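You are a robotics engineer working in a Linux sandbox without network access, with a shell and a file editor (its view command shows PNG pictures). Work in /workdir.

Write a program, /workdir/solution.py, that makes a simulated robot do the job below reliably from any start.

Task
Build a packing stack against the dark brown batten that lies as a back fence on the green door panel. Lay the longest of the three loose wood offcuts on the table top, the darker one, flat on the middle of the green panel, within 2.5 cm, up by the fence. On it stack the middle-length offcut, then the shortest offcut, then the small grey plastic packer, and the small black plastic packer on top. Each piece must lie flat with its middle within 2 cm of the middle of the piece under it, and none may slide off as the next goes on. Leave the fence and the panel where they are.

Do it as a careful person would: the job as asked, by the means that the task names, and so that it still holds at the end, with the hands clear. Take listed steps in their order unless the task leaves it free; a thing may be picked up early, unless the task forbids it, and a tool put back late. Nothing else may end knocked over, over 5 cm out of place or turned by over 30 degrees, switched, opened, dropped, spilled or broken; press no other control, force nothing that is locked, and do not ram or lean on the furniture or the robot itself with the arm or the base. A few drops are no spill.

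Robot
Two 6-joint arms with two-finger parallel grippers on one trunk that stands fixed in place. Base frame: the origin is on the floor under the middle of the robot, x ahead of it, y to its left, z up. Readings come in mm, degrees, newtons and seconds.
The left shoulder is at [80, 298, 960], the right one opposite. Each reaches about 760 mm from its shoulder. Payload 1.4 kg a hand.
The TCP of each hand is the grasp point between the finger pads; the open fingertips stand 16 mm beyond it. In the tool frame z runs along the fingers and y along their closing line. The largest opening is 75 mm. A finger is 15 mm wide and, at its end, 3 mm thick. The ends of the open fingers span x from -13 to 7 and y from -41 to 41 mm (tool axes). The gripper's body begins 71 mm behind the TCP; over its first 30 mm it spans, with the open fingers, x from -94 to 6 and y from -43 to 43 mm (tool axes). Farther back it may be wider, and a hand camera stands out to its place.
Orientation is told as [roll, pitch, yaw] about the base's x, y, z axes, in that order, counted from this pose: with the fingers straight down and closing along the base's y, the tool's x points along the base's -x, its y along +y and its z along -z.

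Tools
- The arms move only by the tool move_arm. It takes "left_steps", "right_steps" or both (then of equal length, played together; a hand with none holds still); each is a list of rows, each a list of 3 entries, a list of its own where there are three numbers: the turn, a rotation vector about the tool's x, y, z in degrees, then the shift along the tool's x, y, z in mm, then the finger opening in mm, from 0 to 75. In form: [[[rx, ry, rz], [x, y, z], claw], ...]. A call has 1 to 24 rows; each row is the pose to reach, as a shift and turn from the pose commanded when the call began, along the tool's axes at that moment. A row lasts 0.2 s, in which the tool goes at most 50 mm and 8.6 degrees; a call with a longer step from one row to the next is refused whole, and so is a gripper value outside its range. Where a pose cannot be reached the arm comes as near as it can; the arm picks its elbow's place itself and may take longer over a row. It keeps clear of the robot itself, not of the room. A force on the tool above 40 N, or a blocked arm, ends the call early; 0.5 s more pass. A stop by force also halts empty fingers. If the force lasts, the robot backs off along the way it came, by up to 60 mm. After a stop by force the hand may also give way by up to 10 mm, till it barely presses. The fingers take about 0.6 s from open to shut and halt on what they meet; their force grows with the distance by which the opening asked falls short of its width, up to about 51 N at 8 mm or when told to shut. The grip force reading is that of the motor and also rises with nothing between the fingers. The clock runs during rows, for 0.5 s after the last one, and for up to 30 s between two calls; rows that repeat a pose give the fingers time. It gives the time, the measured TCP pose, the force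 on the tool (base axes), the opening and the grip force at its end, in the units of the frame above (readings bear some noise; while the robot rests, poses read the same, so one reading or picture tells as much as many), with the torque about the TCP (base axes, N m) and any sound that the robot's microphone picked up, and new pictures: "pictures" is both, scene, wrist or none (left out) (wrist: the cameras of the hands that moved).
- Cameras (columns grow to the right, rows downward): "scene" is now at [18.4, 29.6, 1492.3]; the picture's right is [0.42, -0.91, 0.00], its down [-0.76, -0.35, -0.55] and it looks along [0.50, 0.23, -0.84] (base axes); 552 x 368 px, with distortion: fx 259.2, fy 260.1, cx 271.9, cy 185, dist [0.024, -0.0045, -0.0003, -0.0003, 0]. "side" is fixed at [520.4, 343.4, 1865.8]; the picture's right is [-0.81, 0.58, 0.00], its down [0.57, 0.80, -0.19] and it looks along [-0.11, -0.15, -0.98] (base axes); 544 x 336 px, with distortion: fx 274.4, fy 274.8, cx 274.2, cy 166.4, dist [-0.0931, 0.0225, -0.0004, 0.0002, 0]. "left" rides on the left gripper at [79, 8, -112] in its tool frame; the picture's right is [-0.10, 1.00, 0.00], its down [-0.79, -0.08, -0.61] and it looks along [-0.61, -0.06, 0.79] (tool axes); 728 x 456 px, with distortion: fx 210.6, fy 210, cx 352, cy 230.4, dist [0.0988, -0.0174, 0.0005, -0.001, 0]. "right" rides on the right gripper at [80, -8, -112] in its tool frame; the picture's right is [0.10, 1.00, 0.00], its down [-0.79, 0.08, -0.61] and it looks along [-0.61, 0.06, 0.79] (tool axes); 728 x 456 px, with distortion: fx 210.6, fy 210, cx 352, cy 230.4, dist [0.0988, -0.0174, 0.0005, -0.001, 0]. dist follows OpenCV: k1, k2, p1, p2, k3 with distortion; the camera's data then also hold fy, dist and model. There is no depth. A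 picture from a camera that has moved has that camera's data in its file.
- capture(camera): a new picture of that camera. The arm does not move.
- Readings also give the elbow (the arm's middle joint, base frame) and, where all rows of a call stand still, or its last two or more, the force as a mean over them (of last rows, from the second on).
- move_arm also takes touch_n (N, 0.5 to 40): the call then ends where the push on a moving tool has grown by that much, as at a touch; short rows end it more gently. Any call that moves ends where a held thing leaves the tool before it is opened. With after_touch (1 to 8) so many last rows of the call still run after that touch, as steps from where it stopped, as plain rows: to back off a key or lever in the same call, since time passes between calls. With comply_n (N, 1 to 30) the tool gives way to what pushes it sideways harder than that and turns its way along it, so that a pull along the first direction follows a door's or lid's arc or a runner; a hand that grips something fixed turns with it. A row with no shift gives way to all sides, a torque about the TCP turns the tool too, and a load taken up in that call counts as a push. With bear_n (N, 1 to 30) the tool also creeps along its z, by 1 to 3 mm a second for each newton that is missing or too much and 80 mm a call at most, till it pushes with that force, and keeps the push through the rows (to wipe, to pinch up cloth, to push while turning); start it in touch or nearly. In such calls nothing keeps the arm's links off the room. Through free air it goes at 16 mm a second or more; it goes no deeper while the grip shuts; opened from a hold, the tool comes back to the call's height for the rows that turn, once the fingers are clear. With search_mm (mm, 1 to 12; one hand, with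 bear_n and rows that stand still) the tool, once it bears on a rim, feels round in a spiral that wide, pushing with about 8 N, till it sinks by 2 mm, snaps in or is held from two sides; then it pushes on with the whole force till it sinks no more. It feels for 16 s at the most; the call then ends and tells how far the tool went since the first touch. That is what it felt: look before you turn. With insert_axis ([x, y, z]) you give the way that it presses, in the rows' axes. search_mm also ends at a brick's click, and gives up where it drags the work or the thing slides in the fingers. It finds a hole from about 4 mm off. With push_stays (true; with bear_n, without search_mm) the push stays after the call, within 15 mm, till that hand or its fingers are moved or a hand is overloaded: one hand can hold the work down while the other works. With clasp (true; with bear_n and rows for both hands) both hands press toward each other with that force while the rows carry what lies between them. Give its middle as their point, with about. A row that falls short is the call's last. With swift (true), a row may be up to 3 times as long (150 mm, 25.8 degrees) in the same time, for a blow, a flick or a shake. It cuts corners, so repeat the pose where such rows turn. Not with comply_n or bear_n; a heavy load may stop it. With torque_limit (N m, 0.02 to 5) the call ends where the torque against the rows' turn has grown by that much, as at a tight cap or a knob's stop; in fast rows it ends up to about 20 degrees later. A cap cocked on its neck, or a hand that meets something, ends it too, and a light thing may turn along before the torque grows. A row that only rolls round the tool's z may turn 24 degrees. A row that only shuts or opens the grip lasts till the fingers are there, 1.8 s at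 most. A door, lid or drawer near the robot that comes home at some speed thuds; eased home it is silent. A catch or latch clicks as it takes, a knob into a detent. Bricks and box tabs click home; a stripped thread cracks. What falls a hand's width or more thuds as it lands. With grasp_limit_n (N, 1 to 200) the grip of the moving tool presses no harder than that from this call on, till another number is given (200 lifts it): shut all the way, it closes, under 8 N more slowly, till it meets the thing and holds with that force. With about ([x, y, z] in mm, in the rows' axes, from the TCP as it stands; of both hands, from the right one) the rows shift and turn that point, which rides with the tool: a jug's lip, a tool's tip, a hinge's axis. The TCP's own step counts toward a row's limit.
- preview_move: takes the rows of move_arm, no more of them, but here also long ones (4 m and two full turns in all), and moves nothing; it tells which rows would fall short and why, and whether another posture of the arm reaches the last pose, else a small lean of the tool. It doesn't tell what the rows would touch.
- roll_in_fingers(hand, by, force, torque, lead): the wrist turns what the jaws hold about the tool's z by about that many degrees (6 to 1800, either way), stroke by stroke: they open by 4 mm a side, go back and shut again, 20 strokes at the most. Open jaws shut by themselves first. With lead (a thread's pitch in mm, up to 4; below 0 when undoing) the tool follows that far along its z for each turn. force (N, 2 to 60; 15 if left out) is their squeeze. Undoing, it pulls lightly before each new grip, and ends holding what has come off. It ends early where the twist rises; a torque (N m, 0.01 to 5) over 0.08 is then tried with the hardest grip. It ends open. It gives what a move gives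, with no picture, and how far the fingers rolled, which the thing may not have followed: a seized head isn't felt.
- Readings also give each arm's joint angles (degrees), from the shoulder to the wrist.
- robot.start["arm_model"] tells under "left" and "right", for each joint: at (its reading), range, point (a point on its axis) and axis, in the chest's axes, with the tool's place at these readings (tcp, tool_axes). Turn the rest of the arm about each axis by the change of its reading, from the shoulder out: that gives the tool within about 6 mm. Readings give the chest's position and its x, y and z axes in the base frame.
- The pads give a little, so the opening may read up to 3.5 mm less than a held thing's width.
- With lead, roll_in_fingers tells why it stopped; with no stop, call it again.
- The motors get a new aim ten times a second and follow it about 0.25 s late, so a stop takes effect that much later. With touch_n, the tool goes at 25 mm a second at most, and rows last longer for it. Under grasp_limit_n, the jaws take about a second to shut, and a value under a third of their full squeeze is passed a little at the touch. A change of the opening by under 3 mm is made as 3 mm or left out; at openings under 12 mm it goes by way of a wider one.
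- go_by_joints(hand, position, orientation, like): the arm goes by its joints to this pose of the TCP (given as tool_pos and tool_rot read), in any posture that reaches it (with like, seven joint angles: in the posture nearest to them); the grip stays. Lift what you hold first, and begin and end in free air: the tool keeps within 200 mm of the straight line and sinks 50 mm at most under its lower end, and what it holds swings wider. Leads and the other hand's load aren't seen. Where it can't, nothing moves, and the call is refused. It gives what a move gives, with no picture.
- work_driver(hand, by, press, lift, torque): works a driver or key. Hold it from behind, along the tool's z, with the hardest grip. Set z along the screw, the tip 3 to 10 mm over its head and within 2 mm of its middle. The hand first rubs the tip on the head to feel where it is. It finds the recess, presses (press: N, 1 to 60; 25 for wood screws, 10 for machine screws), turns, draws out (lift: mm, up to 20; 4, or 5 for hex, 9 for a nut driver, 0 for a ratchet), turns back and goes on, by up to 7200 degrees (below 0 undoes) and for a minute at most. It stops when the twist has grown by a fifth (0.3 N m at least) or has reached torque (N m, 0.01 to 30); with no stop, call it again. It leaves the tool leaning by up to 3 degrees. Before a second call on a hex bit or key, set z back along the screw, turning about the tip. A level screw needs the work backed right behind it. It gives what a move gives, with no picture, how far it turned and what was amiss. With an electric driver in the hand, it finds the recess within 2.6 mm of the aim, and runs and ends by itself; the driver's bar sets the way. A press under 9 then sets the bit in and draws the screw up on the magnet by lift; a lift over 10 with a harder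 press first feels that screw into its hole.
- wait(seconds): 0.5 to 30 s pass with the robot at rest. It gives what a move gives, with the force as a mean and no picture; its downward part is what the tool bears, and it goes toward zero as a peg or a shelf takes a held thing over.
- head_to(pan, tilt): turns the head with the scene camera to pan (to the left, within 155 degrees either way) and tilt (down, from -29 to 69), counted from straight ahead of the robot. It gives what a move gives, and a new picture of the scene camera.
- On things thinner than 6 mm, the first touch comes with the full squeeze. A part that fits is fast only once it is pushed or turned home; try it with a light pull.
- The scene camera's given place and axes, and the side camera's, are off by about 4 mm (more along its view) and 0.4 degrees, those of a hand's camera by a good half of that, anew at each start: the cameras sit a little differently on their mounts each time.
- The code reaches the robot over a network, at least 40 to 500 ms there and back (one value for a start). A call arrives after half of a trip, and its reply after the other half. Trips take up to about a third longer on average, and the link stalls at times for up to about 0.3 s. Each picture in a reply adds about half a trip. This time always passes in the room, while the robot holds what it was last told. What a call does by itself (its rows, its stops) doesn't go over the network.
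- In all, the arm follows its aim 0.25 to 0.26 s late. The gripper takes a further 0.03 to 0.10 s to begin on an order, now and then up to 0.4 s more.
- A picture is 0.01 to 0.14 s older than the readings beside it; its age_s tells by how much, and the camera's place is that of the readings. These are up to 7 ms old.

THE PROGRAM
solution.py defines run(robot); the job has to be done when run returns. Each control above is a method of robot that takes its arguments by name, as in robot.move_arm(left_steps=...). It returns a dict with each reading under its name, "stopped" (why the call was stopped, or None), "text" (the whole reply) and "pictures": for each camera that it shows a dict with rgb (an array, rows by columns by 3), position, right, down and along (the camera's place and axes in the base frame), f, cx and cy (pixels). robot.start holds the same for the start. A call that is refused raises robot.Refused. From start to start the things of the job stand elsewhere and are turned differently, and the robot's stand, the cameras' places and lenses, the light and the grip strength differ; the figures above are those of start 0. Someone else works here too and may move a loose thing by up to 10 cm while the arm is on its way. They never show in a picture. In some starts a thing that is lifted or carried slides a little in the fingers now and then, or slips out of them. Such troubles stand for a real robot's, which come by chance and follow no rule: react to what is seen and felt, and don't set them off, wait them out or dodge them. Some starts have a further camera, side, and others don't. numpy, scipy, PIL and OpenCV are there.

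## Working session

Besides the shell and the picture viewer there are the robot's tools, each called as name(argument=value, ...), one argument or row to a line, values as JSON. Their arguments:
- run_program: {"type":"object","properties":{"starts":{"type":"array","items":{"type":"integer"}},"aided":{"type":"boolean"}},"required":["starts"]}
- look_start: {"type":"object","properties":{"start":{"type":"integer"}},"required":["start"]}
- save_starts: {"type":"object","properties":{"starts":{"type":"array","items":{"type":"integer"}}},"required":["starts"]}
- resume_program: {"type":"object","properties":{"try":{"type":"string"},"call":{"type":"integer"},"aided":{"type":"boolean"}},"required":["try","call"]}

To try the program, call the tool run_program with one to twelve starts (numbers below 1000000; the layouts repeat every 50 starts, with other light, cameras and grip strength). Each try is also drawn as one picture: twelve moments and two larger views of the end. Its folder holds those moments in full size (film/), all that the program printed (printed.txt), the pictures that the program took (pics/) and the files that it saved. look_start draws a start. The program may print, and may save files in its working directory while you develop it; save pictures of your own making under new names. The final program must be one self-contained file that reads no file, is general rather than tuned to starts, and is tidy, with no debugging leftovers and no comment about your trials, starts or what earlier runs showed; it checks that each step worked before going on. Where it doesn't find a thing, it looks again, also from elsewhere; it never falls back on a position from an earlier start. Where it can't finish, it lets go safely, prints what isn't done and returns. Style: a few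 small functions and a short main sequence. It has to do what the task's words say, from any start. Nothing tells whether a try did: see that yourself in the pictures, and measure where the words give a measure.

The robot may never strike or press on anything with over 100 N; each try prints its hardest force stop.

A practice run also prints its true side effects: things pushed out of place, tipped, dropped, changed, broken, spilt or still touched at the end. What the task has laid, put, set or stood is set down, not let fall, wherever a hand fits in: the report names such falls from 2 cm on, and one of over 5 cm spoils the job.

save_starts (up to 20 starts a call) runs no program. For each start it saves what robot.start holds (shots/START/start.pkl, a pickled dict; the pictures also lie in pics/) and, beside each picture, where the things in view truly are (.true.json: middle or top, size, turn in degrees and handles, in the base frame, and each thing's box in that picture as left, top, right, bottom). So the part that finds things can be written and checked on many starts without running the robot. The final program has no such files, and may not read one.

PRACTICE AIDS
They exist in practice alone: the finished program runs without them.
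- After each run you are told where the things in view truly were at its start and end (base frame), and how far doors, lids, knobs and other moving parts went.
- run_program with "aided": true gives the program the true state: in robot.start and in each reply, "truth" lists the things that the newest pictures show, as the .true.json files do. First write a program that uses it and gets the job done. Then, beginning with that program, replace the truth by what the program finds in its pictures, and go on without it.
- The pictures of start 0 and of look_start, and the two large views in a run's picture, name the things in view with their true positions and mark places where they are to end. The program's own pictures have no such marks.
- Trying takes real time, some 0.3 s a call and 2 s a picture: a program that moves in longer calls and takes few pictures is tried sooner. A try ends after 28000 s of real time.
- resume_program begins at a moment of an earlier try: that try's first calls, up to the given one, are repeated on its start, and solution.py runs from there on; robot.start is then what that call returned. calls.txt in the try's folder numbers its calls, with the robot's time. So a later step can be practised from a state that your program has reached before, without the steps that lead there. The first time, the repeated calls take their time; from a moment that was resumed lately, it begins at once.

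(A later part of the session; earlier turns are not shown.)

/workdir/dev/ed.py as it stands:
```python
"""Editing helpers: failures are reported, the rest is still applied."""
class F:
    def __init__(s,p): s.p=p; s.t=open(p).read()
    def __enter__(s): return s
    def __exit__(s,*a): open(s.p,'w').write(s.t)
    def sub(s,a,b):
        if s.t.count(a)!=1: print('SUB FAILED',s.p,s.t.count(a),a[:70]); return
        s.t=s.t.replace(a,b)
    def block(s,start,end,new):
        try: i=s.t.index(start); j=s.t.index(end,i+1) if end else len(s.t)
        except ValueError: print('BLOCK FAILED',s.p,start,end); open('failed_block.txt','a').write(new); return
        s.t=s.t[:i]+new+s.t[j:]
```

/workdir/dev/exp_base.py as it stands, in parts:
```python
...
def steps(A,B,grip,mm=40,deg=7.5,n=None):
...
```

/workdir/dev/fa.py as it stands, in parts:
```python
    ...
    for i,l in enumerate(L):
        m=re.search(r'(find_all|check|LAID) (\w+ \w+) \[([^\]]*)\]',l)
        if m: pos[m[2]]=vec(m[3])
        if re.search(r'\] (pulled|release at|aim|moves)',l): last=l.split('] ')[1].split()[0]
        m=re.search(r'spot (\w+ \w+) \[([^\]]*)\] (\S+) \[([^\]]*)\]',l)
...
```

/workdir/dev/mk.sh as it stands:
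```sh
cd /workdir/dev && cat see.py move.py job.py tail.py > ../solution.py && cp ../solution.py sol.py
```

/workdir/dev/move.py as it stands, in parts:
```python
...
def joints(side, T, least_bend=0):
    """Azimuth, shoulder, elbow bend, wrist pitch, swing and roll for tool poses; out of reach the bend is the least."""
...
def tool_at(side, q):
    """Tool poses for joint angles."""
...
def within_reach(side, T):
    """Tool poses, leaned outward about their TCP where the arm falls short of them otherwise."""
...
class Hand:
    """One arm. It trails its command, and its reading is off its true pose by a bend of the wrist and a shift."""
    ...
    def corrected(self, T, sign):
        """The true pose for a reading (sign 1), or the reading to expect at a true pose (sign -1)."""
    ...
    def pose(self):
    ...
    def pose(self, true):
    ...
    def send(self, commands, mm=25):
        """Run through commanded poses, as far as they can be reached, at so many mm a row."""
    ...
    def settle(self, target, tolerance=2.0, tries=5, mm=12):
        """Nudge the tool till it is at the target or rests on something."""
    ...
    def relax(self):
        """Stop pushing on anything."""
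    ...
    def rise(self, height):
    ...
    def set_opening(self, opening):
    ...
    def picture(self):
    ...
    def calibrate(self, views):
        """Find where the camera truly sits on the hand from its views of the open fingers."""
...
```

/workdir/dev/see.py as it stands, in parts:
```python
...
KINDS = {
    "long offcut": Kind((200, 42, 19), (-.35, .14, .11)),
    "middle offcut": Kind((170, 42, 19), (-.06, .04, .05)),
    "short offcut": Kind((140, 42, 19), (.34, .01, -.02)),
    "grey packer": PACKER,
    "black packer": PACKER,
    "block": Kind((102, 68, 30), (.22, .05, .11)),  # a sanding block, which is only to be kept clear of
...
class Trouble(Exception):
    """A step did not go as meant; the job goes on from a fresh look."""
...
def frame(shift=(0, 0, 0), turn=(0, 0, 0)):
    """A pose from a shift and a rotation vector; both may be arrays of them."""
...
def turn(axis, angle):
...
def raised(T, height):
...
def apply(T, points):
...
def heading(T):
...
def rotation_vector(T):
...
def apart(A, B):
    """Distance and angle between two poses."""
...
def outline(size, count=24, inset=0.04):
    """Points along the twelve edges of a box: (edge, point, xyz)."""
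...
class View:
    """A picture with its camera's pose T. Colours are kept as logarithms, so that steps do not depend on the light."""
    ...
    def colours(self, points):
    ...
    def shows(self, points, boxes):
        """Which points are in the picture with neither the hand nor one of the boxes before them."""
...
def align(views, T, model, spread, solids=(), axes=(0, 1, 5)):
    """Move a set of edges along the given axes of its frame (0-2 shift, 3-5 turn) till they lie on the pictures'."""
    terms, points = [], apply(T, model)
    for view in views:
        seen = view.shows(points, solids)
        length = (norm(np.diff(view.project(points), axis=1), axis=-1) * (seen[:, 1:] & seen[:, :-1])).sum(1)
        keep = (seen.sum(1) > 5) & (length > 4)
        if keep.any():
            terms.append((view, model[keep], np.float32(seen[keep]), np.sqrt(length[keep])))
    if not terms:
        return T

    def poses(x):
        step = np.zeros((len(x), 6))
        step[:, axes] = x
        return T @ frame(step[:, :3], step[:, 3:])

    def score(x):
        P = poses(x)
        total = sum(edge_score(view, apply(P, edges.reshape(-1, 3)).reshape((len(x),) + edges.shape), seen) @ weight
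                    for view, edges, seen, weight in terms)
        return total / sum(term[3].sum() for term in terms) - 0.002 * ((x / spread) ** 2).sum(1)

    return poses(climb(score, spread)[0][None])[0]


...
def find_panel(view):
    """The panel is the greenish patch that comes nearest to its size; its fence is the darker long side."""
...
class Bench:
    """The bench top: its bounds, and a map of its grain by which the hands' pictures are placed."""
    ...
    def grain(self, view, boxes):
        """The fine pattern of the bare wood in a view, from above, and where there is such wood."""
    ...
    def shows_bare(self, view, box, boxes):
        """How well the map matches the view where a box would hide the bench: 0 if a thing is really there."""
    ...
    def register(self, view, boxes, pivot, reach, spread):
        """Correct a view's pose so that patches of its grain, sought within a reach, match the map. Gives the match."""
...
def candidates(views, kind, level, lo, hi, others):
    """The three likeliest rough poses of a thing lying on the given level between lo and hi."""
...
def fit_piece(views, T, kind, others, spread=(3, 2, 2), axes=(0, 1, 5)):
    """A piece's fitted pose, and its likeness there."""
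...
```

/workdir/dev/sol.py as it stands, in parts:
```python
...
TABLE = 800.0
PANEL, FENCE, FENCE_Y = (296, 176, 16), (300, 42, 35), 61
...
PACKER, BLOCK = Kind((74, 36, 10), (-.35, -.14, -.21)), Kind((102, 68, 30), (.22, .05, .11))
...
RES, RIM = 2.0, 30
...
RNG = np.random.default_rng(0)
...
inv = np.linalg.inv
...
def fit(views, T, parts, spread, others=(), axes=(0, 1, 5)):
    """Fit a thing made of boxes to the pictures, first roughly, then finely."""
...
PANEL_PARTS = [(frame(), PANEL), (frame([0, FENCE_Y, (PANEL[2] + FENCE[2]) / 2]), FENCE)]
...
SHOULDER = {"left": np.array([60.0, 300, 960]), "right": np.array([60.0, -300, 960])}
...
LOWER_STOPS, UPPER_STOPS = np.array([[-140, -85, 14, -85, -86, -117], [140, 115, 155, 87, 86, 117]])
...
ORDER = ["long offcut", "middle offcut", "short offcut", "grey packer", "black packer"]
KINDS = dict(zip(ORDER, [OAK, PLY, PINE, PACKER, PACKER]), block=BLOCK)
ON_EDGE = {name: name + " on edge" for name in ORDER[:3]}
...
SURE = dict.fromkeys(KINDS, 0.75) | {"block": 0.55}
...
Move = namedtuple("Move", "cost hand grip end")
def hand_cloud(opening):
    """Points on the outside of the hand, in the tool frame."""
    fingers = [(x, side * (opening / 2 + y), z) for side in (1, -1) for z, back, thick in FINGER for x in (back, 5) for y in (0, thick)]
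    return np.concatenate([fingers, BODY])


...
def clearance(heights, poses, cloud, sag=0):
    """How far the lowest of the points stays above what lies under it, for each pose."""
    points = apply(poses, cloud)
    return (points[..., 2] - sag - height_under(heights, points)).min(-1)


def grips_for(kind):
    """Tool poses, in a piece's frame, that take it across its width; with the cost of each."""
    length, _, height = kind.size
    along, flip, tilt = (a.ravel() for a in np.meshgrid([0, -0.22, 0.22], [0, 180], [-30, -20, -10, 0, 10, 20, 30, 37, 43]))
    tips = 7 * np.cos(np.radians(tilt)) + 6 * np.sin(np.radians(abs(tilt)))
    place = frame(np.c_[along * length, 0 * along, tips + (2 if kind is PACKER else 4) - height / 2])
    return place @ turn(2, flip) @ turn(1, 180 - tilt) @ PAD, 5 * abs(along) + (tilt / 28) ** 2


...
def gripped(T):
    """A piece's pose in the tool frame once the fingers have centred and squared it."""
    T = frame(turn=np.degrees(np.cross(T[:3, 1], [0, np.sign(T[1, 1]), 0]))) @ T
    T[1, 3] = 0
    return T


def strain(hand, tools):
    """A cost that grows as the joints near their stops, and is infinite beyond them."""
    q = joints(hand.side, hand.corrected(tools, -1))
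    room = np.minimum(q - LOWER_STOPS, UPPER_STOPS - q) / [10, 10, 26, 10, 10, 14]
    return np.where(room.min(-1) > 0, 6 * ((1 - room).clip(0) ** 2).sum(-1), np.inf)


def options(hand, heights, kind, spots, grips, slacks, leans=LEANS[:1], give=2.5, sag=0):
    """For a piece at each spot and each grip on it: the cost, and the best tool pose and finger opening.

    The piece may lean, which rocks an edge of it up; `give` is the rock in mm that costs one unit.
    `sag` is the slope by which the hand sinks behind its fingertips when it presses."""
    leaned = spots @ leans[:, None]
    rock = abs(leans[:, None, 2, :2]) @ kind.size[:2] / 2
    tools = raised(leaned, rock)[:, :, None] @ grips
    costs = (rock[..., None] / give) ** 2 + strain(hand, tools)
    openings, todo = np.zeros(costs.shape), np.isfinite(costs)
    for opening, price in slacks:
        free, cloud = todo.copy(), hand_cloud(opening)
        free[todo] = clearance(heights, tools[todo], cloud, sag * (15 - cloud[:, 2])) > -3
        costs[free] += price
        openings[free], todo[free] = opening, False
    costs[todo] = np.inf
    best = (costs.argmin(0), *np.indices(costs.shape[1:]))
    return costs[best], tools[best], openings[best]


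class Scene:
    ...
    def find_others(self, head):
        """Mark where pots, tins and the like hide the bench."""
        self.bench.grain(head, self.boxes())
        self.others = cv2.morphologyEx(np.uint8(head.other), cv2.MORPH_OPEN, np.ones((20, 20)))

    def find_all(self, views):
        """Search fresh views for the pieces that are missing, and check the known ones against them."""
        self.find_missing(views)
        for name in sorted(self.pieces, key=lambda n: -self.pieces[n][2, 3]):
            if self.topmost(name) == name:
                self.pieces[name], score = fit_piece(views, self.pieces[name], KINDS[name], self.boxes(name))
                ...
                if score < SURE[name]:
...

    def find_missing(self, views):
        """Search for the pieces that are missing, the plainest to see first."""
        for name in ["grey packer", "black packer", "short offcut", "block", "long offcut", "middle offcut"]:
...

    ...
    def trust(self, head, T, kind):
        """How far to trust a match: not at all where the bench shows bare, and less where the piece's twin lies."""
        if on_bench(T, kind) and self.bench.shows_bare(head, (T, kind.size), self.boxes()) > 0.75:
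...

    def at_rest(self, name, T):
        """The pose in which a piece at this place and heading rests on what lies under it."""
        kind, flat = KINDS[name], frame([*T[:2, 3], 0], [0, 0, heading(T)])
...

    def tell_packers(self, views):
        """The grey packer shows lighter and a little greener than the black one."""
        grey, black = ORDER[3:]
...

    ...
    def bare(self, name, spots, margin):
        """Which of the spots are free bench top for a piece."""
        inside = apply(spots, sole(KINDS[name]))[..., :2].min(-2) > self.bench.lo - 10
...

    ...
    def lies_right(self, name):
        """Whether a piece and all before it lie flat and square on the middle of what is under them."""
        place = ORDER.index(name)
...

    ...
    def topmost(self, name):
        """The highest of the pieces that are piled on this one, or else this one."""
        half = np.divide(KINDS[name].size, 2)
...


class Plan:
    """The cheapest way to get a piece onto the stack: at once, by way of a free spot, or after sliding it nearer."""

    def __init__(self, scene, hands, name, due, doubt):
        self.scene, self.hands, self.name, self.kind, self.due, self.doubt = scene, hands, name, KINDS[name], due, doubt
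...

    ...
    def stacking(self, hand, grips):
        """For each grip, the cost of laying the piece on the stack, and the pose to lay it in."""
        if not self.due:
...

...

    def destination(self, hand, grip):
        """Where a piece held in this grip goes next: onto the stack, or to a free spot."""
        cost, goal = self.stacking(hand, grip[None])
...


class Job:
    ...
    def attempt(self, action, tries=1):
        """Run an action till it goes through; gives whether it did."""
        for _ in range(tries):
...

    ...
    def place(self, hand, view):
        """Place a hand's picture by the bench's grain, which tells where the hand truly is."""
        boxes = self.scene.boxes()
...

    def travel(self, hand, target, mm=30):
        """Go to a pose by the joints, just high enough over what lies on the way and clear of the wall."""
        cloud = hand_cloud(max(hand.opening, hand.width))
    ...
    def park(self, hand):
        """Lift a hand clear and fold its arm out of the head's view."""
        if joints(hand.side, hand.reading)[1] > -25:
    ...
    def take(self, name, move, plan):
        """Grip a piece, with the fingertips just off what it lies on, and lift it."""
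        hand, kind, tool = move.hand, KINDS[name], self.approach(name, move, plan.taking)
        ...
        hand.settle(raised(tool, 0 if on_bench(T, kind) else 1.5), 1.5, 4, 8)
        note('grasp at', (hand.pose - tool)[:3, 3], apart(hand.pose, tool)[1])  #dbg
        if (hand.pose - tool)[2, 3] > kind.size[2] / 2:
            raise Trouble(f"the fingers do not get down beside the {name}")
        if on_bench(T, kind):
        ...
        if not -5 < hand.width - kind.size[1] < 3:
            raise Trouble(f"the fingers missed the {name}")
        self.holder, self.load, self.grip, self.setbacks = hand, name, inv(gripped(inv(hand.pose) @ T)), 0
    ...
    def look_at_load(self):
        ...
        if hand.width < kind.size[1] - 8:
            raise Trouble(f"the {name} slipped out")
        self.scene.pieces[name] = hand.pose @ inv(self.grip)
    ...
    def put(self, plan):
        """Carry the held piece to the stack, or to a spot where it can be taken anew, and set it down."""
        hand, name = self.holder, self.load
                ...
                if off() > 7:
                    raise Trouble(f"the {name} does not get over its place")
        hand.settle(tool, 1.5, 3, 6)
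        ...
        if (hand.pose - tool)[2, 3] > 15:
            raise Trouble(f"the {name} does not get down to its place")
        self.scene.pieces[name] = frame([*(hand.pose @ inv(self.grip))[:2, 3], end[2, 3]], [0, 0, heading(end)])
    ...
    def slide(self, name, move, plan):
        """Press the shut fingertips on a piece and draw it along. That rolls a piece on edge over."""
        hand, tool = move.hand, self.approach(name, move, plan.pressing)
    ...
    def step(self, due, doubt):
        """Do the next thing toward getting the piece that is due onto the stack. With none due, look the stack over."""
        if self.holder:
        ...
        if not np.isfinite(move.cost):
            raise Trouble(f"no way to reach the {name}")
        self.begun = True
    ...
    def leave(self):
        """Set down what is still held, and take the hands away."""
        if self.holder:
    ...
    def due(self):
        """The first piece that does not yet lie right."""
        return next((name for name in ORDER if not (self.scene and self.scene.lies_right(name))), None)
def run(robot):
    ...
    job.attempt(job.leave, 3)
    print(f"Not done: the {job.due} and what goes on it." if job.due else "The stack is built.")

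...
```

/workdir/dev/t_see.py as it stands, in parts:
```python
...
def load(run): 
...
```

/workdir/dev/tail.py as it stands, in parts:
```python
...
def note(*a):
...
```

```bash
cd /workdir/dev; cat > job.py <<'E'


# ---- What lies where ----

GRID_LO, GRID = np.array([-200.0, -1000]), (800, 1000)  # the corner and the cells of the height map


def sole(kind):
    """Points on a piece's underside."""
    return np.array([[x, y, -0.5] for x in np.linspace(-0.5, 0.5, 21) for y in (-0.5, 0, 0.5)]) * kind.size


def on_edge(kind):
    return kind.size[2] > kind.size[1]


def on_bench(T, kind):
    return T[2, 3] < TABLE + kind.size[2] / 2 + 2


def height_under(heights, points):
    i, j = np.moveaxis(((points[..., :2] - GRID_LO) / RES + 0.5).astype(int).clip(0, np.array(GRID) - 1), -1, 0)
    return heights[i, j]


def clearance(heights, poses, cloud, sag=0):
    """How far the lowest of the points stays above what lies under it, for each pose."""
    points = apply(poses, cloud)
    return (points[..., 2] - sag - height_under(heights, points)).min(-1)


class Scene:
    """The panel, the pieces and the other things, in the frame of the bench's map."""

    def __init__(self, head):
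        self.panel = find_panel(head)
        self.bench = Bench(head, self.panel)
        self.pieces, self.seen_in, self.others = {}, {}, None
        self.learn(head)

    def learn(self, view):
        if view.placed:
            self.bench.learn(view, self.boxes())

    def boxes(self, without=None):
        """The pose and size of the panel, the fence and each known piece."""
        pieces = [(T, KINDS[name].size) for name, T in self.pieces.items() if name != without]
        return [(self.panel @ P, size) for P, size in PANEL_PARTS] + pieces

    def known(self, name):
        return name in self.pieces or ON_EDGE.get(name) in self.pieces

    def missing(self):
        return [name for name in ORDER if not self.known(name)]

    def find_others(self, head):
        """Mark where pots, tins and the like hide the bench."""
        self.bench.grain(head, self.boxes())
        self.others = cv2.morphologyEx(np.uint8(head.other), cv2.MORPH_OPEN, np.ones((20, 20)))

    def find_all(self, views):
        """Search fresh views for the pieces that are missing, and check the known ones against them."""
        self.find_missing(views)
        for name in sorted(self.pieces, key=lambda n: -self.pieces[n][2, 3]):
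            if self.topmost(name) == name:
                self.pieces[name], score = fit_piece(views, self.pieces[name], KINDS[name], self.boxes(name))
                note('check', name, self.pieces[name][:3, 3], score)  #dbg
                if score < SURE[name]:
                    del self.pieces[name]
                    self.find_missing(views)
        self.seen_in |= dict.fromkeys(self.pieces, views)
        self.tell_packers(views)
        self.find_others(views[0])

    def find_missing(self, views):
        """Search for the pieces that are missing, the plainest to see first."""
        for name in ["grey packer", "black packer", "short offcut", "block", "long offcut", "middle offcut"]:
            if not self.known(name):
                score, form, T = self.search(views, name)
                note('find_all', form, T[:3, 3], heading(T), np.degrees(np.arccos(T[2, 2].clip(0, 1))), score)  #dbg
                if score > SURE[form]:
                    self.pieces[form] = T

    def search(self, views, name):
        """The likeness, form and pose of the best match. A piece seen before may now lie on something, or on edge."""
        lost, found = name in ORDER and name in self.seen_in, []
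        tops = {round(T[2, 3] + size[2] / 2) for T, size in self.boxes() if T[2, 3] > TABLE + 20}
        levels = [TABLE] + (sorted(tops | {TABLE + 8, TABLE + PANEL[2]}) if lost else [])
        for form in [name, ON_EDGE[name]] if lost and name in ON_EDGE else [name]:
            for level in levels:
                found += [(score * (self.trust(views[0], T, KINDS[form]) if lost else 1), form, T)
                          for T, score in self.matches(views, form, level)]
                best = max(found, key=lambda f: f[0])
                if best[0] > 1.2:
                    return best
        return best

    def matches(self, views, name, level):
        """Likely poses of a piece on a level, with their likeness: all over the bench, or higher up near the panel."""
        kind, others, middle = KINDS[name], self.boxes(), self.panel[:2, 3]
        lo, hi = self.bench.lo, self.bench.hi - [110, 0]
        if level > TABLE:
            lo, hi = np.maximum(middle - 200, lo + 30), middle + 200
        for T in candidates(views, kind, level, lo, hi, [box for box in others if box[0][2, 3] > level]):
            for spread in [(4, 4, 3), (5, 5, 3), (2, 2, 1)] if level > TABLE else []:
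                T = self.at_rest(name, fit_piece(views, T, kind, others, spread)[0])
            yield fit_piece(views, T, kind, others)

    def trust(self, head, T, kind):
        """How far to trust a match: not at all where the bench shows bare, and less where the piece's twin lies."""
        if on_bench(T, kind) and self.bench.shows_bare(head, (T, kind.size), self.boxes()) > 0.75:
            return 0
        return 0.65 if any(KINDS[n] is kind and norm((P - T)[:2, 3]) < 25 for n, P in self.pieces.items()) else 1

    def at_rest(self, name, T):
        """The pose in which a piece at this place and heading rests on what lies under it."""
        kind, flat = KINDS[name], frame([*T[:2, 3], 0], [0, 0, heading(T)])
        points = sole(kind) * [0.95, 0.85, 1]
        ground = height_under(self.heights(name, 0), apply(flat, points))
        plane = np.c_[np.ones(len(points)), points[:, :2]]
        z, dx, dy = linprog([1, 0, 0], -plane, -ground, bounds=[(0, None), (-1, 1), (-1, 1)]).x
        tilt = np.degrees(np.arctan([dy, -dx, 0])) * (ground.max() > z + 1)
        return flat @ frame([0, 0, z], tilt) @ frame([0, 0, kind.size[2] / 2])

    def tell_packers(self, views):
        """The grey packer shows lighter and a little greener than the black one."""
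        grey, black = ORDER[3:]
        if grey not in self.pieces or black not in self.pieces or self.lies_right(grey):
            return
        top = [[x, y, 5] for x in range(-28, 29, 4) for y in (-12, 12)]
        tops = np.array([apply(self.pieces[name], top) for name in (grey, black)])
        shades = [np.median(view.colours(tops), axis=1) @ [-4.67, 10.33, -4.67]
                  for view in views if view.shows(tops, self.boxes()).mean(1).min() > 0.8]
        note('shades', [round(float(a - b), 2) for a, b in shades])  #dbg
        if sum(a - b for a, b in shades) < 0:
            self.pieces[grey], self.pieces[black] = self.pieces[black], self.pieces[grey]

    def spot(self, view, name, least, limit=np.inf, reach=120):
        """Update a piece's pose from a view. It has to show with the least likeness, within a limit of where it was."""
        kind, old, others = KINDS[name], self.pieces[name], self.boxes(name)
        views = self.seen_in[name][-5:] + [view]
        here = fit_piece(views, old, kind, others, (3, 2, 1.5) if len(views) > 1 else (5, 3, 2))[0]
        found = [(here, fit_piece([view], here, kind, others, (1, 1, 0.5))[1], views)]
        if on_bench(old, kind):
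            for T in candidates([view], kind, TABLE, old[:2, 3] - reach, old[:2, 3] + reach, others):
                T, score = fit_piece([view], T, kind, others)
                if norm((T - here)[:2, 3]) > 15 or abs(T[:3, 0] @ old[:3, 1]) > 0.15:
                    bare = self.bench.shows_bare(view, (T, kind.size), self.boxes() if len(views) > 1 else others)
                    found.append((T, score * (1 - bare) - 0.2, [view]))
        T, score, self.seen_in[name] = max(found, key=lambda f: f[1])
        note('spot', name, (T - old)[:3, 3], heading(T), [round(float(f[1]), 2) for f in found])  #dbg
        if score < least or norm((T - old)[:3, 3]) > limit:
            raise Trouble(f"the {name} is not seen where it should be")
        self.pieces[name] = T @ turn(2, 180 * (T[:3, 0] @ old[:3, 0] < 0))
        self.learn(view)

    def heights(self, without, margin, walls=True):
        """A map of how high things stand, each grown by a margin. The back of the bench, with its tins, is high."""
        heights = np.full(GRID, TABLE, np.float32)
        i, j = np.rint((self.bench.lo - GRID_LO) / RES).astype(int)
        k, m = np.add(self.others.shape, [i, j])
        heights[i:k, j:m] = TABLE + 70.0 * self.others
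        heights[k - 65:] = TABLE + 135
        if walls:
            heights[:, m:] = TABLE + 900
        boxes = [apply(T, outline(size, 2, 0)).reshape(-1, 3) for T, size in self.boxes(without)]
        for corners in sorted(boxes, key=lambda box: box[:, 2].max()):
            cells = np.rint((corners[:, 1::-1] - GRID_LO[::-1]) / RES).astype(np.int32)
            cv2.fillConvexPoly(heights, cv2.convexHull(cells), float(corners[:, 2].max()))
        return cv2.dilate(heights, cv2.getStructuringElement(cv2.MORPH_ELLIPSE, (int(margin / RES) * 2 + 1,) * 2))

    def bare(self, name, spots, margin):
        """Which of the spots are free bench top for a piece."""
        inside = apply(spots, sole(KINDS[name]))[..., :2].min(-2) > self.bench.lo - 10
        return (clearance(self.heights(name, margin), spots, sole(KINDS[name])) > -1) & inside.all(-1)

    def goals(self, name):
        """Poses in which a piece lies right, with their costs. The stack stands a finger's room from the fence."""
        place = ORDER.index(name)
        under = self.pieces[ORDER[place - 1]] if place else self.panel @ frame([0, 4, 0])
        level = TABLE + PANEL[2] + sum(KINDS[n].size[2] for n in ORDER[:place])
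        shift, flip = (a.ravel() for a in np.meshgrid([0, -6, 6], [0, 180]))
        middle = frame([*under[:2, 3], level + KINDS[name].size[2] / 2], [0, 0, heading(under)])
        return middle @ frame(np.outer(shift, [1, 0, 0])) @ turn(2, flip), abs(shift) / 1.5

    def lies_right(self, name):
        """Whether a piece and all before it lie flat and square on the middle of what is under them."""
        place = ORDER.index(name)
        if name not in self.pieces or place and not self.lies_right(ORDER[place - 1]):
            return False
        off = inv(self.goals(name)[0][0]) @ self.pieces[name]
        centred = np.hypot(off[0, 3], 1.5 * off[1, 3]) < 13 and abs(off[2, 3]) < 3
        return centred and abs(off[0, 0]) > 0.98 and off[2, 2] > 0.998

    def topmost(self, name):
        """The highest of the pieces that are piled on this one, or else this one."""
        T, half = self.pieces[name], np.divide(KINDS[name].size, 2)
        for other in sorted(set(self.pieces) - {name, "block"}):
            points = apply(inv(T) @ self.pieces[other], sole(KINDS[other])) - [0, 0, half[2]]
            if self.pieces[other][2, 3] > T[2, 3] + 5 and (abs(points) < [*half[:2] - 4, 7]).all(1).any():
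                return self.topmost(other)
        return name


# ---- Planning ----

PAD = frame([2, 0, -9])  # the TCP, from the part of the pads that grips a flat piece
FINGER = [(15, -7, 4), (4, -14, 7), (-8, -22, 9), (-20, -30, 13), (-32, -38, 19), (-56, -48, 29)]  # z, back, thickness
BODY = np.concatenate([(outline(size, count) + middle).reshape(-1, 3) for size, count, middle in [
    ((116, 100, 40), 4, (-44, 0, -86)), ((50, 56, 50), 2, (80, 0, -118)), ((110, 110, 130), 3, (-44, 0, -200))]])
LEANS = frame(turn=[[a, 0, 0] for a in (0, 3, -3, 6, -6, 10, -10, 15, -15)] + [[0, a, 0] for a in (3, -3, 7, -7)])


def hand_cloud(opening):
    """Points on the outside of the hand, in the tool frame."""
    fingers = [(x, side * (opening / 2 + y), z)
               for side in (1, -1) for z, back, thick in FINGER for x in (back, 5) for y in (0, thick)]
    return np.concatenate([fingers, BODY])


def grips_for(kind):
    """Tool poses, in a piece's frame, that take it across its width; with the cost of each."""
    length, _, height = kind.size
    tilts = [-30, -20, -10, 0, 10, 20, 30, 37, 43]
    along, flip, tilt = (a.ravel() for a in np.meshgrid([0, -0.22, 0.22], [0, 180], tilts))
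    tips = 7 * np.cos(np.radians(tilt)) + 6 * np.sin(np.radians(abs(tilt)))
    place = frame(np.c_[along * length, 0 * along, tips + (2 if kind is PACKER else 4) - height / 2])
    return place @ turn(2, flip) @ turn(1, 180 - tilt) @ PAD, 5 * abs(along) + (tilt / 28) ** 2


def presses_for(kind, toward, ways):
    """Tool poses, in a piece's frame, that point the shut fingers `toward` it and hook its far edge or rest on it.

    With them comes the cost of each for drawing the piece in each of the given directions."""
    hook, flip, tilt = (a.ravel() for a in np.meshgrid([1, 0], [90, -90], [10, 25, 35, 43, 50, 56]))
    side = round(toward / 90)
    tip = np.outer(hook, [kind.size[side % 2] / 2 + 8, 0, 2 - kind.size[2]]) + [0, 0, kind.size[2] / 2]
    pointing = np.where(hook, 90 * side, toward)
    tools = turn(2, pointing) @ frame(tip) @ turn(1, 180 - tilt) @ turn(2, flip) @ frame([1, 0, -15])
    askew = abs((ways[:, None] - pointing) % 360 - 180)
    costs = (tilt / 45) ** 2 + np.where(hook, (askew / 25) ** 4, 3 + (askew / 70) ** 2)
    return tools, np.where(hook & ((askew > 40) | on_edge(kind)), np.inf, costs)


def gripped(T):
    """A piece's pose in the tool frame once the fingers have centred and squared it."""
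    T = frame(turn=np.degrees(np.cross(T[:3, 1], [0, np.sign(T[1, 1]), 0]))) @ T
    T[1, 3] = 0
    return T


def strain(hand, tools):
    """A cost that grows as the joints near their stops, and is infinite beyond them."""
    q = joints(hand.side, hand.corrected(tools, -1))
    room = np.minimum(q - LOWER_STOPS, UPPER_STOPS - q) / [10, 10, 26, 10, 10, 14]
    return np.where(room.min(-1) > 0, 6 * ((1 - room).clip(0) ** 2).sum(-1), np.inf)


def options(hand, heights, kind, spots, grips, slacks, leans=LEANS[:1], give=2.5, sag=0):
    """For a piece at each spot and each grip on it: the cost, and the best tool pose and finger opening.

    `slacks` are the openings to try, each with its price. The piece may lean, which rocks an edge of it up: `give` is
    the rock that costs one unit. `sag` is the slope by which the hand sinks behind its fingertips when it presses."""
    rock = abs(leans[:, None, 2, :2]) @ kind.size[:2] / 2
    tools = raised(spots @ leans[:, None], rock)[:, :, None] @ grips
    costs = (rock[..., None] / give) ** 2 + strain(hand, tools)
    openings, todo = np.zeros(costs.shape), np.isfinite(costs)
    for opening, price in slacks:
        free, cloud = todo.copy(), hand_cloud(opening)
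        free[todo] = clearance(heights, tools[todo], cloud, sag * (15 - cloud[:, 2])) > -3
        costs[free] += price
        openings[free], todo[free] = opening, False
    costs[todo] = np.inf
    best = (costs.argmin(0), *np.indices(costs.shape[1:]))
    return costs[best], tools[best], openings[best]


class Plan:
    """The cheapest way to get a piece onto the stack: at once, by way of a free spot, or after sliding it nearer.

    A piece that is not `due` is only laid aside. `doubt` varies the choice, so that what failed is not just repeated."""

    def __init__(self, scene, hands, name, due, doubt):
        self.scene, self.hands, self.name, self.kind, self.due, self.doubt = scene, hands, name, KINDS[name], due, doubt
        self.heights, self.roomy = scene.heights(name, 2), scene.heights(name, 8)
        self.tight = self.heights + 4 * (self.heights > TABLE)
        self.grips, self.prices = grips_for(self.kind)
        self.spots = self.rest = self.onward = None

    def taking(self, hand, spots, grips, leans=LEANS[:1]):
        slacks = [(self.kind.size[1] + slack, price) for slack, price in ((28, 0), (17, 0.8), (9, 3))]
        return options(hand, self.tight, self.kind, spots, grips, slacks, leans, self.kind.size[2] / 10)

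    def putting(self, hand, spots, grips, leans=LEANS[:1]):
        slacks = [(self.kind.size[1] + slack, price) for slack, price in ((16, 0), (9, 0.2), (4, 1))]
        return options(hand, self.heights, self.kind, spots, grips, slacks, leans)

    def pressing(self, hand, spots, grips):
        return options(hand, self.roomy, self.kind, spots, grips, [(0, 0)], sag=0.1)

    def stacking(self, hand, grips):
        """For each grip, the cost of laying the piece on the stack, and the pose to lay it in."""
        if not self.due:
            return np.full(len(grips), np.inf), [None]
        goals, prices = self.scene.goals(self.name)
        costs = self.putting(hand, goals, grips, LEANS)[0] + prices[:, None]
        return costs.min(0), goals[costs.argmin(0)]

    def prepare(self):
        """Scatter free spots over the bench. Find the cost of going on from each spot, and from each grip."""
        bench, z = self.scene.bench, TABLE + self.kind.size[2] / 2
        lo, hi = [*bench.lo + 30, z, 0], [min(bench.lo[0] + 450, 680), bench.hi[1], z, 360]
        places = np.random.default_rng(self.doubt).uniform(lo, hi, (4000, 4))
        spots = frame(places[:, :3]) @ turn(2, places[:, 3])
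        self.spots = spots[self.scene.bare(self.name, spots, 24)][:700]
        direct = [self.stacking(hand, self.grips)[0] + self.prices for hand in self.hands]
        there = [self.taking(hand, self.spots, self.grips)[0] for hand in self.hands]
        self.rest = 7 + np.min([(t + (d if self.due else 0)).min(1) for t, d in zip(there, direct)], axis=0)
        self.rest += norm((self.spots - self.scene.pieces[self.name])[:, :2, 3], axis=1) / 200
        self.onward = {hand: np.minimum(d, (t + self.rest[:, None]).min(0, initial=np.inf) + self.prices)
                       for hand, t, d in zip(self.hands, there, direct)}

    def first_move(self):
        self.prepare()
        now, moves = self.scene.pieces[self.name], []
        for hand in self.hands:
            costs = self.taking(hand, now[None], self.grips, LEANS[:7])[0][0] + self.onward[hand]
            costs += RNG.uniform(0, self.doubt, len(self.grips))
            moves.append(Move(costs.min(), hand, self.grips[costs.argmin()], None))
        if on_edge(self.kind):
            moves = list(self.slides(now, heading(now) + np.array([90, -90]), np.array([0, 45])))
        elif min(move.cost for move in moves) > (6 if on_bench(now, self.kind) else 60):
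            moves += self.slides(now, np.arange(0, 360, 15), np.arange(0, 201, 20))
        note('moves', self.name, [(round(float(m.cost), 1), m.hand.side, m.end is not None) for m in moves])  #dbg
        return min(moves, key=lambda move: move.cost)

    def slides(self, now, ways, lengths):
        """Each hand's best way to draw the piece straight along, in one of the directions and by one of the lengths."""
        ends = frame(turn(2, ways)[:, None, :3, 0] * lengths[:, None]) @ now
        ends, free = ends.reshape(-1, 4, 4), np.ones(ends.shape[:2], bool)
        free[:, 1:] = self.scene.bare(self.name, ends, 6).reshape(free.shape)[:, 1:]
        cramped = ~self.scene.bare(self.name, ends, 16)
        rest = np.min([(self.taking(hand, ends, self.grips, LEANS[:3])[0] + self.onward[hand]).min(1)
                       for hand in self.hands], axis=0)
        for hand in self.hands:
            out = -apply(inv(now), SHOULDER[hand.side])
            presses, prices = presses_for(self.kind, np.degrees(np.arctan2(out[1], out[0])), ways - heading(now))
            costs = self.pressing(hand, ends, presses)[0].reshape(free.shape + (-1,)) + prices[:, None]
            costs += RNG.uniform(0, self.doubt, len(presses))
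            costs = np.maximum.accumulate(np.where(free[..., None], costs, np.inf), axis=1) + 4 + lengths[:, None] / 100
            costs[:, 0] = np.inf
            nearer = 40 + norm(ends[:, :2, 3] - SHOULDER[hand.side][:2], axis=1) / 10
            costs = costs.reshape(len(ends), -1) + (np.minimum(rest, nearer) + cramped)[:, None]
            end, press = np.unravel_index(costs.argmin(), costs.shape)
            yield Move(costs.min(), hand, presses[press], ends[end])

    def aim(self, move):
        """The tool pose and opening for a move on the piece where it lies now."""
        piece, grip = self.scene.pieces[self.name][None], move.grip[None]
        ways = self.taking(move.hand, piece, grip, LEANS[:7]) if move.end is None else self.pressing(move.hand, piece, grip)
        return self.only(ways)

    def only(self, ways):
        """The tool pose and opening of a single option, which has to be open."""
        cost, tool, opening = (a[0, 0] for a in ways)
        note('aim', cost, tool[:3, 3], opening)  #dbg
        if not np.isfinite(cost):
            raise Trouble(f"no room for the hand at the {self.name}")
        return tool, opening

    def destination(self, hand, grip):
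        """Where a piece held in this grip goes next: onto the stack, or to a free spot."""
        cost, goal = self.stacking(hand, grip[None])
        if cost[0] > 7:
            self.prepare()
            costs = self.putting(hand, self.spots, grip[None], LEANS[:5])[0][:, 0] + np.minimum(self.rest, 60)
            if costs.min() <= cost[0]:
                return self.spots[costs.argmin()]
        return goal[0]


# ---- The job ----

def smoothed(need):
    """A gentle detour that covers what is needed at each point of a path."""
    return uniform_filter1d(maximum_filter1d(need.clip(0), 7), 5)


class Job:
    """The robot at work: what it knows of the scene, what it holds, and its steps."""

    def __init__(self, robot):
        self.robot, self.scene = robot, None
        self.hands = [Hand(robot, side) for side in SHOULDER]
        self.holder = self.load = self.grip = None  # the hand that holds a piece, the piece, and the tool's pose on it
        self.handled, self.close_views = None, []  # the piece last gone for, and a look at its place after trouble
        self.surveys = self.setbacks = 0
        self.begun = self.surveyed = False

    @property
    def due(self):
        """The first piece that does not yet lie right."""
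        return next((name for name in ORDER if not (self.scene and self.scene.lies_right(name))), None)

    def attempt(self, action, *arguments, tries=1):
        """Run an action till it goes through; gives whether it did."""
        for _ in range(tries):
            try:
                action(*arguments)
                return True
            except (Trouble, self.robot.Refused, ValueError, cv2.error) as trouble:
                print(trouble)
                note('TROUBLE', trouble, '' if isinstance(trouble, Trouble) else _tb.format_exc())  #dbg
        return False

    def look(self, hand):
        return self.place(hand, hand.picture())

    def place(self, hand, view):
        """Place a hand's picture by the bench's grain, which tells where the hand truly is."""
        boxes = self.scene.boxes()
        for reach, spread in ((24, [6, 6, 5, 2.5, 2.5, 2.5]), (6, [2, 2, 2, .8, .8, .8]), (3, [1, 1, 1, .4, .4, .4])):
            match = self.scene.bench.register(view, boxes, hand.pose[:3, 3], reach, spread)
        note('look', hand.side, match, hand.pose[:3, 3], (view.T @ inv(hand.eye) - hand.pose)[:3, 3], (view.T @ inv(hand.eye) - hand.reading)[:3, 3], apart(view.T @ inv(hand.eye), hand.reading)[1])  #dbg
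        if match > 0.15:
            hand.pose = view.T @ inv(hand.eye)
        view.T, view.placed = hand.pose @ hand.eye, match > 0.25
        return view

    def travel(self, hand, target, mm=30):
        """Go to a pose by the joints, just high enough over what lies on the way and clear of the wall."""
        cloud = hand_cloud(max(hand.opening, hand.width))
        if self.holder is hand:
            cloud = np.concatenate([cloud, apply(inv(self.grip), sole(KINDS[self.load]))])
        start, target = hand.pose, within_reach(hand.side, target)
        ends = joints(hand.side, np.array([start, target]))
        path = tool_at(hand.side, np.linspace(*ends, int(abs(ends[1] - ends[0]).max() / 2) + 3))
        path[:, 2, 3] = np.linspace(start[2, 3], target[2, 3], len(path))
        path = within_reach(hand.side, path)
        if self.scene:
            path[:, 1, 3] -= smoothed(apply(path, cloud)[..., 1].max(1) + 20 - self.scene.bench.hi[1])
            path[:, 2, 3] += smoothed(34 - clearance(self.scene.heights(self.load, 24, walls=False), path, cloud))
        hand.send(within_reach(hand.side, hand.corrected(np.array([*path[::2], path[-1], target]), -1)), mm)

    def park(self, hand):
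        """Lift a hand clear and fold its arm out of the head's view."""
        if joints(hand.side, hand.reading)[1] > -25:
            hand.rise(50)
            self.travel(hand, tool_at(hand.side, [5 * hand.outward, -35, 82, 45, 0, 0]), 40)

    def look_with_head(self, pan):
        """A placed picture from the head. Till the work has begun, the scene is made anew from it."""
        view = View(self.robot.head_to(pan=pan, tilt=58)["pictures"]["scene"])
        if not self.begun:
            self.scene = Scene(view)
        self.scene.find_others(view)
        for reach in (8, 3) if self.begun else ():
            self.scene.bench.register(view, self.scene.boxes(), view.T[:3, 3], reach, [2, 2, 2, .3, .3, .3])
        return view

    def look_from_above(self, hand, y):
        """Two placed pictures from a hand high over the bench."""
        hand.opening, views, readings = 75, [], []
        for x, z in ((300, 1070), (470, 1050)):
            self.travel(hand, frame([x, y, z], [0, 160, 0]), 40)
            views.append(hand.picture())
            readings.append(hand.reading)
        if hand.eye is hand.given_eye:
            hand.calibrate(views)
        for view, reading in zip(views, readings):
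            hand.reading = reading
            view.T = hand.pose @ hand.eye
            self.place(hand, view)
            if not self.begun:
                self.scene.learn(view)
        self.park(hand)
        return views

    def survey(self):
        """Look over the bench with the head and both hands, each time from other places, and find everything on it."""
        inward = (0, 110, -50)[self.surveys % 3]
        self.surveys += 1
        for hand in self.hands:
            self.park(hand)
        views, scene = [self.look_with_head(inward / 10)], self.scene
        for hand in self.hands:
            views += self.look_from_above(hand, hand.outward * (264 - inward))
        views += self.close_views if self.begun else []
        scene.panel = fit(views, scene.panel, PANEL_PARTS, [3, 3, 1], scene.boxes()[2:])
        scene.find_all(views)
        if not self.begun:  # map the grain once more, now without the pieces
            scene.bench.total = scene.bench.weight = 0
            for view in views:
                scene.learn(view)
        self.surveyed = True
        note('panel', scene.panel[:3, 3], heading(scene.panel), 'bench', scene.bench.lo, scene.bench.hi)  #dbg
        if scene.missing():
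            raise Trouble(f"the {scene.missing()[0]} is nowhere in sight")

    def approach(self, plan, move):
        """Bring the hand just over a piece, looking on the way that it stays put. Gives the pose to go down to."""
        hand, (_, width, thickness) = move.hand, plan.kind.size
        tool, hand.opening = plan.aim(move)
        self.travel(hand, raised(tool, thickness + 50))
        for height in (22, 7):
            self.scene.spot(self.look(hand), plan.name, 0.45 - 0.07 * min(self.setbacks, 2), 14)
            tool, hand.opening = plan.aim(move)
            hand.settle(raised(tool, thickness + height), 2.5 if hand.opening > width + 12 else 1.5)
        return tool

    def take(self, plan, move):
        """Grip a piece, with the fingertips just off what it lies on, and lift it."""
        hand, name, kind = move.hand, plan.name, plan.kind
        tool = self.approach(plan, move)
        hand.settle(raised(tool, 3), 3, 2, 8)
        T, view = self.scene.pieces[name], self.look(hand)
        if view.placed:
            self.scene.spot(view, name, 0.25, 10)
        hand.settle(raised(tool, 0 if on_bench(T, kind) else 1.5), 1.5, 4, 8)
        note('grasp at', (hand.pose - tool)[:3, 3], apart(hand.pose, tool)[1])  #dbg
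        if (hand.pose - tool)[2, 3] > kind.size[2] / 2:
            raise Trouble(f"the fingers do not get down beside the {name}")
        if on_bench(T, kind):
            hand.relax()
        hand.set_opening(0)
        note('width', hand.width)  #dbg
        if not -5 < hand.width - kind.size[1] < 3:
            raise Trouble(f"the fingers missed the {name}")
        self.holder, self.load, self.grip, self.setbacks = hand, name, inv(gripped(inv(hand.pose) @ T)), 0
        hand.rise(30)

    def lost_load(self):
        return self.holder.width < KINDS[self.load].size[1] - 8

    def look_at_load(self):
        """Look with the hand that holds a piece, and see whether the piece has sunk or tipped in the fingers."""
        hand, name, kind = self.holder, self.load, KINDS[self.load]
        if self.lost_load():
            raise Trouble(f"the {name} slipped out")
        self.scene.pieces[name] = hand.pose @ inv(self.grip)
        view = self.look(hand)
        T = hand.pose @ inv(self.grip)
        (_, stayed), (F, slid) = (fit_piece([view], T, kind, (), spread, (2, 4)) for spread in ((0.4, 0.3), (3, 3)))
        note('load', (inv(T) @ F)[2, 3], rotation_vector(inv(T) @ F)[1], stayed, slid)  #dbg
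        self.scene.pieces[name] = F if slid > max(stayed + 0.25, 0.7) and F[2, 3] < T[2, 3] + 2 else T
        self.grip = inv(self.scene.pieces[name]) @ hand.pose
        self.scene.learn(view)

    def put(self, plan):
        """Carry the held piece to the stack, or to a spot where it can be taken anew, and set it down."""
        hand, name = self.holder, self.load
        self.look_at_load()
        end = plan.destination(hand, self.grip)
        note('destination', end[:3, 3], heading(end))  #dbg
        above = np.clip(30 - clearance(self.scene.heights(name, 24), end, sole(plan.kind)), 38, 65)
        tool, opening = plan.only(plan.putting(hand, end[None], self.grip[None], LEANS))
        self.travel(hand, raised(tool, above), 22)
        for heights in ((above - 12, 18), (6,)):
            self.look_at_load()
            tool, opening = plan.only(plan.putting(hand, end[None], self.grip[None], LEANS))
            for height in heights:
                hand.settle(raised(tool, height), 1.8 if height < 20 else 4)
                if norm((hand.pose - tool)[:2, 3]) > 7:
                    raise Trouble(f"the {name} does not get over its place")
        hand.settle(tool, 1.5, 3, 6)
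        note('release at', (hand.pose - tool)[:3, 3], apart(hand.pose, tool)[1], hand.bears)  #dbg
        if (hand.pose - tool)[2, 3] > 15:
            raise Trouble(f"the {name} does not get down to its place")
        self.scene.pieces[name] = frame([*(hand.pose @ inv(self.grip))[:2, 3], end[2, 3]], [0, 0, heading(end)])
        self.scene.seen_in[name] = []
        self.release(opening)
        self.scene.spot(self.look(hand), name, 0.55, 30)
        note('LAID', name, self.scene.pieces[name][:3, 3], self.scene.lies_right(name))  #dbg

    def release(self, opening):
        hand, self.holder, self.load = self.holder, None, None
        hand.relax()
        hand.set_opening(opening)
        hand.rise(65)

    def slide(self, plan, move):
        """Press the shut fingertips on a piece and draw it along. That rolls a piece on edge over."""
        hand, name, kind = move.hand, plan.name, plan.kind
        tool = self.approach(plan, move)
        start = self.scene.pieces[name]
        way, level = (move.end - start)[:3, 3], start[2, 3] + max(kind.size[2] / 2 + 4, 14)
        hand.send([raised(hand.command, level - hand.pose[2, 3] - hand.reach ** 2 / 12000)], 8)  # softer farther out
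        note('pressed', (hand.pose - tool)[:3, 3], 'way', way, 'lead', (hand.command - hand.reading)[:3, 3])  #dbg
        for _ in range(2):
            hand.send([frame((way - (hand.pose - tool)[:3, 3]) * [1, 1, 0]) @ hand.command], 10)
        note('pulled', (hand.pose - tool)[:3, 3], apart(hand.pose, tool)[1])  #dbg
        self.scene.pieces[name], self.scene.seen_in[name] = frame([*(hand.pose - tool)[:2, 3], 0]) @ start, []
        hand.relax()
        hand.rise(80)
        if on_edge(kind):
            del self.scene.pieces[name]
        else:
            self.scene.spot(self.look(hand), name, 0.8, reach=max(120, norm(way) + 20))

    def go_for(self, due, doubt):
        """Take or slide the piece that is due, or first one that lies on it or stands on edge."""
        name = self.scene.topmost(next((form for form in ON_EDGE.values() if form in self.scene.pieces), due))
        self.handled, self.close_views, self.surveyed = name, [], False
        plan = Plan(self.scene, self.hands, name, name == due, doubt)
        move = plan.first_move()
        if not np.isfinite(move.cost):
            raise Trouble(f"no way to reach the {name}")
        self.begun = True
        for hand in self.hands:
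            if hand is not move.hand:
                self.park(hand)
        if move.end is None:
            self.take(plan, move)
        else:
            self.slide(plan, move)

    def step(self, due, doubt):
        """Do the next thing toward getting the piece that is due onto the stack. With none due, look the stack over."""
        if self.holder:
            self.put(Plan(self.scene, self.hands, self.load, self.load == due and self.setbacks < 2, doubt))
        elif due and self.scene and not self.scene.missing():
            self.go_for(due, doubt)
        else:
            self.handled = None
            self.survey()

    def recover(self):
        """After trouble: keep hold of what is still held, or else forget where the piece was; back away and look."""
        self.setbacks += 1
        if self.holder and self.lost_load():
            self.holder = self.load = None
        if self.handled and not self.holder:
            self.scene.pieces.pop(self.handled, None)
        for hand in self.hands:
            if hand.pose[2, 3] < TABLE + 170:
                hand.relax()
                if hand is not self.holder and hand.width > hand.opening + 5:
                    hand.set_opening(min(hand.width + 8, 75))
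                hand.rise(np.clip(TABLE + 120 - hand.pose[2, 3], 30, 90))
                if self.scene and not self.holder:
                    self.close_views = [self.look(hand)]

    def leave(self):
        """Set down what is still held, and take the hands away."""
        if self.holder:
            hand, kind = self.holder, KINDS[self.load]
            gap = clearance(self.scene.heights(self.load, 0), hand.pose @ inv(self.grip), sole(kind))
            hand.settle(raised(hand.pose, -gap))
            self.release(kind.size[1] + 12)
        for hand in self.hands:
            self.park(hand)


def run(robot):
    job, troubles = Job(robot), Counter()
    for _ in range(90):
        due = job.due
        if due is None and job.surveyed or troubles[due] > 11:
            break
        if not job.attempt(job.step, due, troubles[due]):
            troubles[due] += 1
            job.attempt(job.recover, tries=3)
    job.attempt(job.leave, tries=3)
    print(f"Not done: the {job.due} and what goes on it." if job.due else "The stack is built.")
E
awk 'length($0)>120 && !/#dbg/{print FILENAME": "length($0)": "$0}' job.py
```

```text
job.py: 121:     A piece that is not `due` is only laid aside. `doubt` varies the choice, so that what failed is not just repeated."""
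job.py: 124:         ways = self.taking(move.hand, piece, grip, LEANS[:7]) if move.end is None else self.pressing(move.hand, piece, grip)
```

```bash
cd /workdir/dev; export OMP_NUM_THREADS=1 OPENBLAS_NUM_THREADS=1; cat > e.py <<'E'
from ed import F
with F('job.py') as s:
    s.sub('''    A piece that is not `due` is only laid aside. `doubt` varies the choice, so that what failed is not just repeated."""''',
          '''    A piece that is not `due` is only laid aside. `doubt` varies the choice, so that a failure is not repeated."""''')
    s.sub('''        ways = self.taking(move.hand, piece, grip, LEANS[:7]) if move.end is None else self.pressing(move.hand, piece, grip)
        return self.only(ways)
''','''        if move.end is None:
            return self.only(self.taking(move.hand, piece, grip, LEANS[:7]))
        return self.only(self.pressing(move.hand, piece, grip))
''')
E
python e.py; sh mk.sh
cat > fin.sh <<'E'
cd /workdir/dev && cat see.py move.py job.py | grep -v '#dbg$' > final.py
E
sh fin.sh; wc -l final.py; grep -n "dbg\|note(" final.py
cat > replay.py <<'E'
import sys,pickle,importlib,numpy as np,cv2,time
mod=importlib.import_module(sys.argv[1])
class End(BaseException): pass
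for run in sys.argv[2:]:
    mod=importlib.reload(mod)
    start,log=pickle.load(open(f'/workdir/runs/{run}/log.pkl','rb'))
    class R:
        class Refused(Exception): pass
        i=0; worst=0
        def __init__(s): s.start=start
        def __getattr__(s,n):
            def call(**k):
                if R.i>=len(log): print('beyond log'); raise End
                name,kw,c=log[R.i]; R.i+=1
                if name!=n or set(kw)!=set(k): print('call',R.i,'differs',name,n,list(kw),list(k)); raise End
                for a in k:
                    if a.endswith('steps'):
                        if len(k[a])!=len(kw[a]): print('rows differ at',R.i); raise End
                        R.worst=max(R.worst,max(abs(np.r_[p[0],p[1],p[2]]-np.r_[q[0],q[1],q[2]]).max() for p,q in zip(k[a],kw[a])))
                return dict(c,pictures={a:dict(p,rgb=cv2.imdecode(p['rgb'],1)) for a,p in c['pictures'].items()})
            return call
    t=time.time()
    try: mod.run(R())
    except End: pass
    print(run,'calls',R.i,'of',len(log),'worst diff',R.worst,'%.0fs'%(time.time()-t),flush=True)
E
(python replay.py final 023_start127 023_start126 > r1.txt 2>&1 &) ; python replay.py final 023_start130 023_start120; sleep 20; cat r1.txt
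```

```text
1229 final.py
the middle offcut is not seen where it should be
the left arm: stopped in row 4 (left hand): the held thing left the tool; the commanded pose is now the measured one
The stack is built.
023_start130 calls 249 of 249 worst diff 0 208s
The stack is built.
023_start120 calls 235 of 235 worst diff 0 155s
The stack is built.
023_start127 calls 182 of 182 worst diff 0 151s
the fingers missed the grey packer
the grey packer is not seen where it should be
The stack is built.
023_start126 calls 298 of 298 worst diff 0 227s
```

```bash
cd /workdir/dev; sh mk.sh; grep -c "#dbg" ../solution.py; tail -3 ../solution.py | cut -c1-100
```

```text
19
    finally:
        note('real time', _time.time() - _T0)
        _pk.dump((robot.start, _LOG), open('log.pkl', 'wb')); _pk.dump(_SNAP, open('snap.pkl', 'wb')
```

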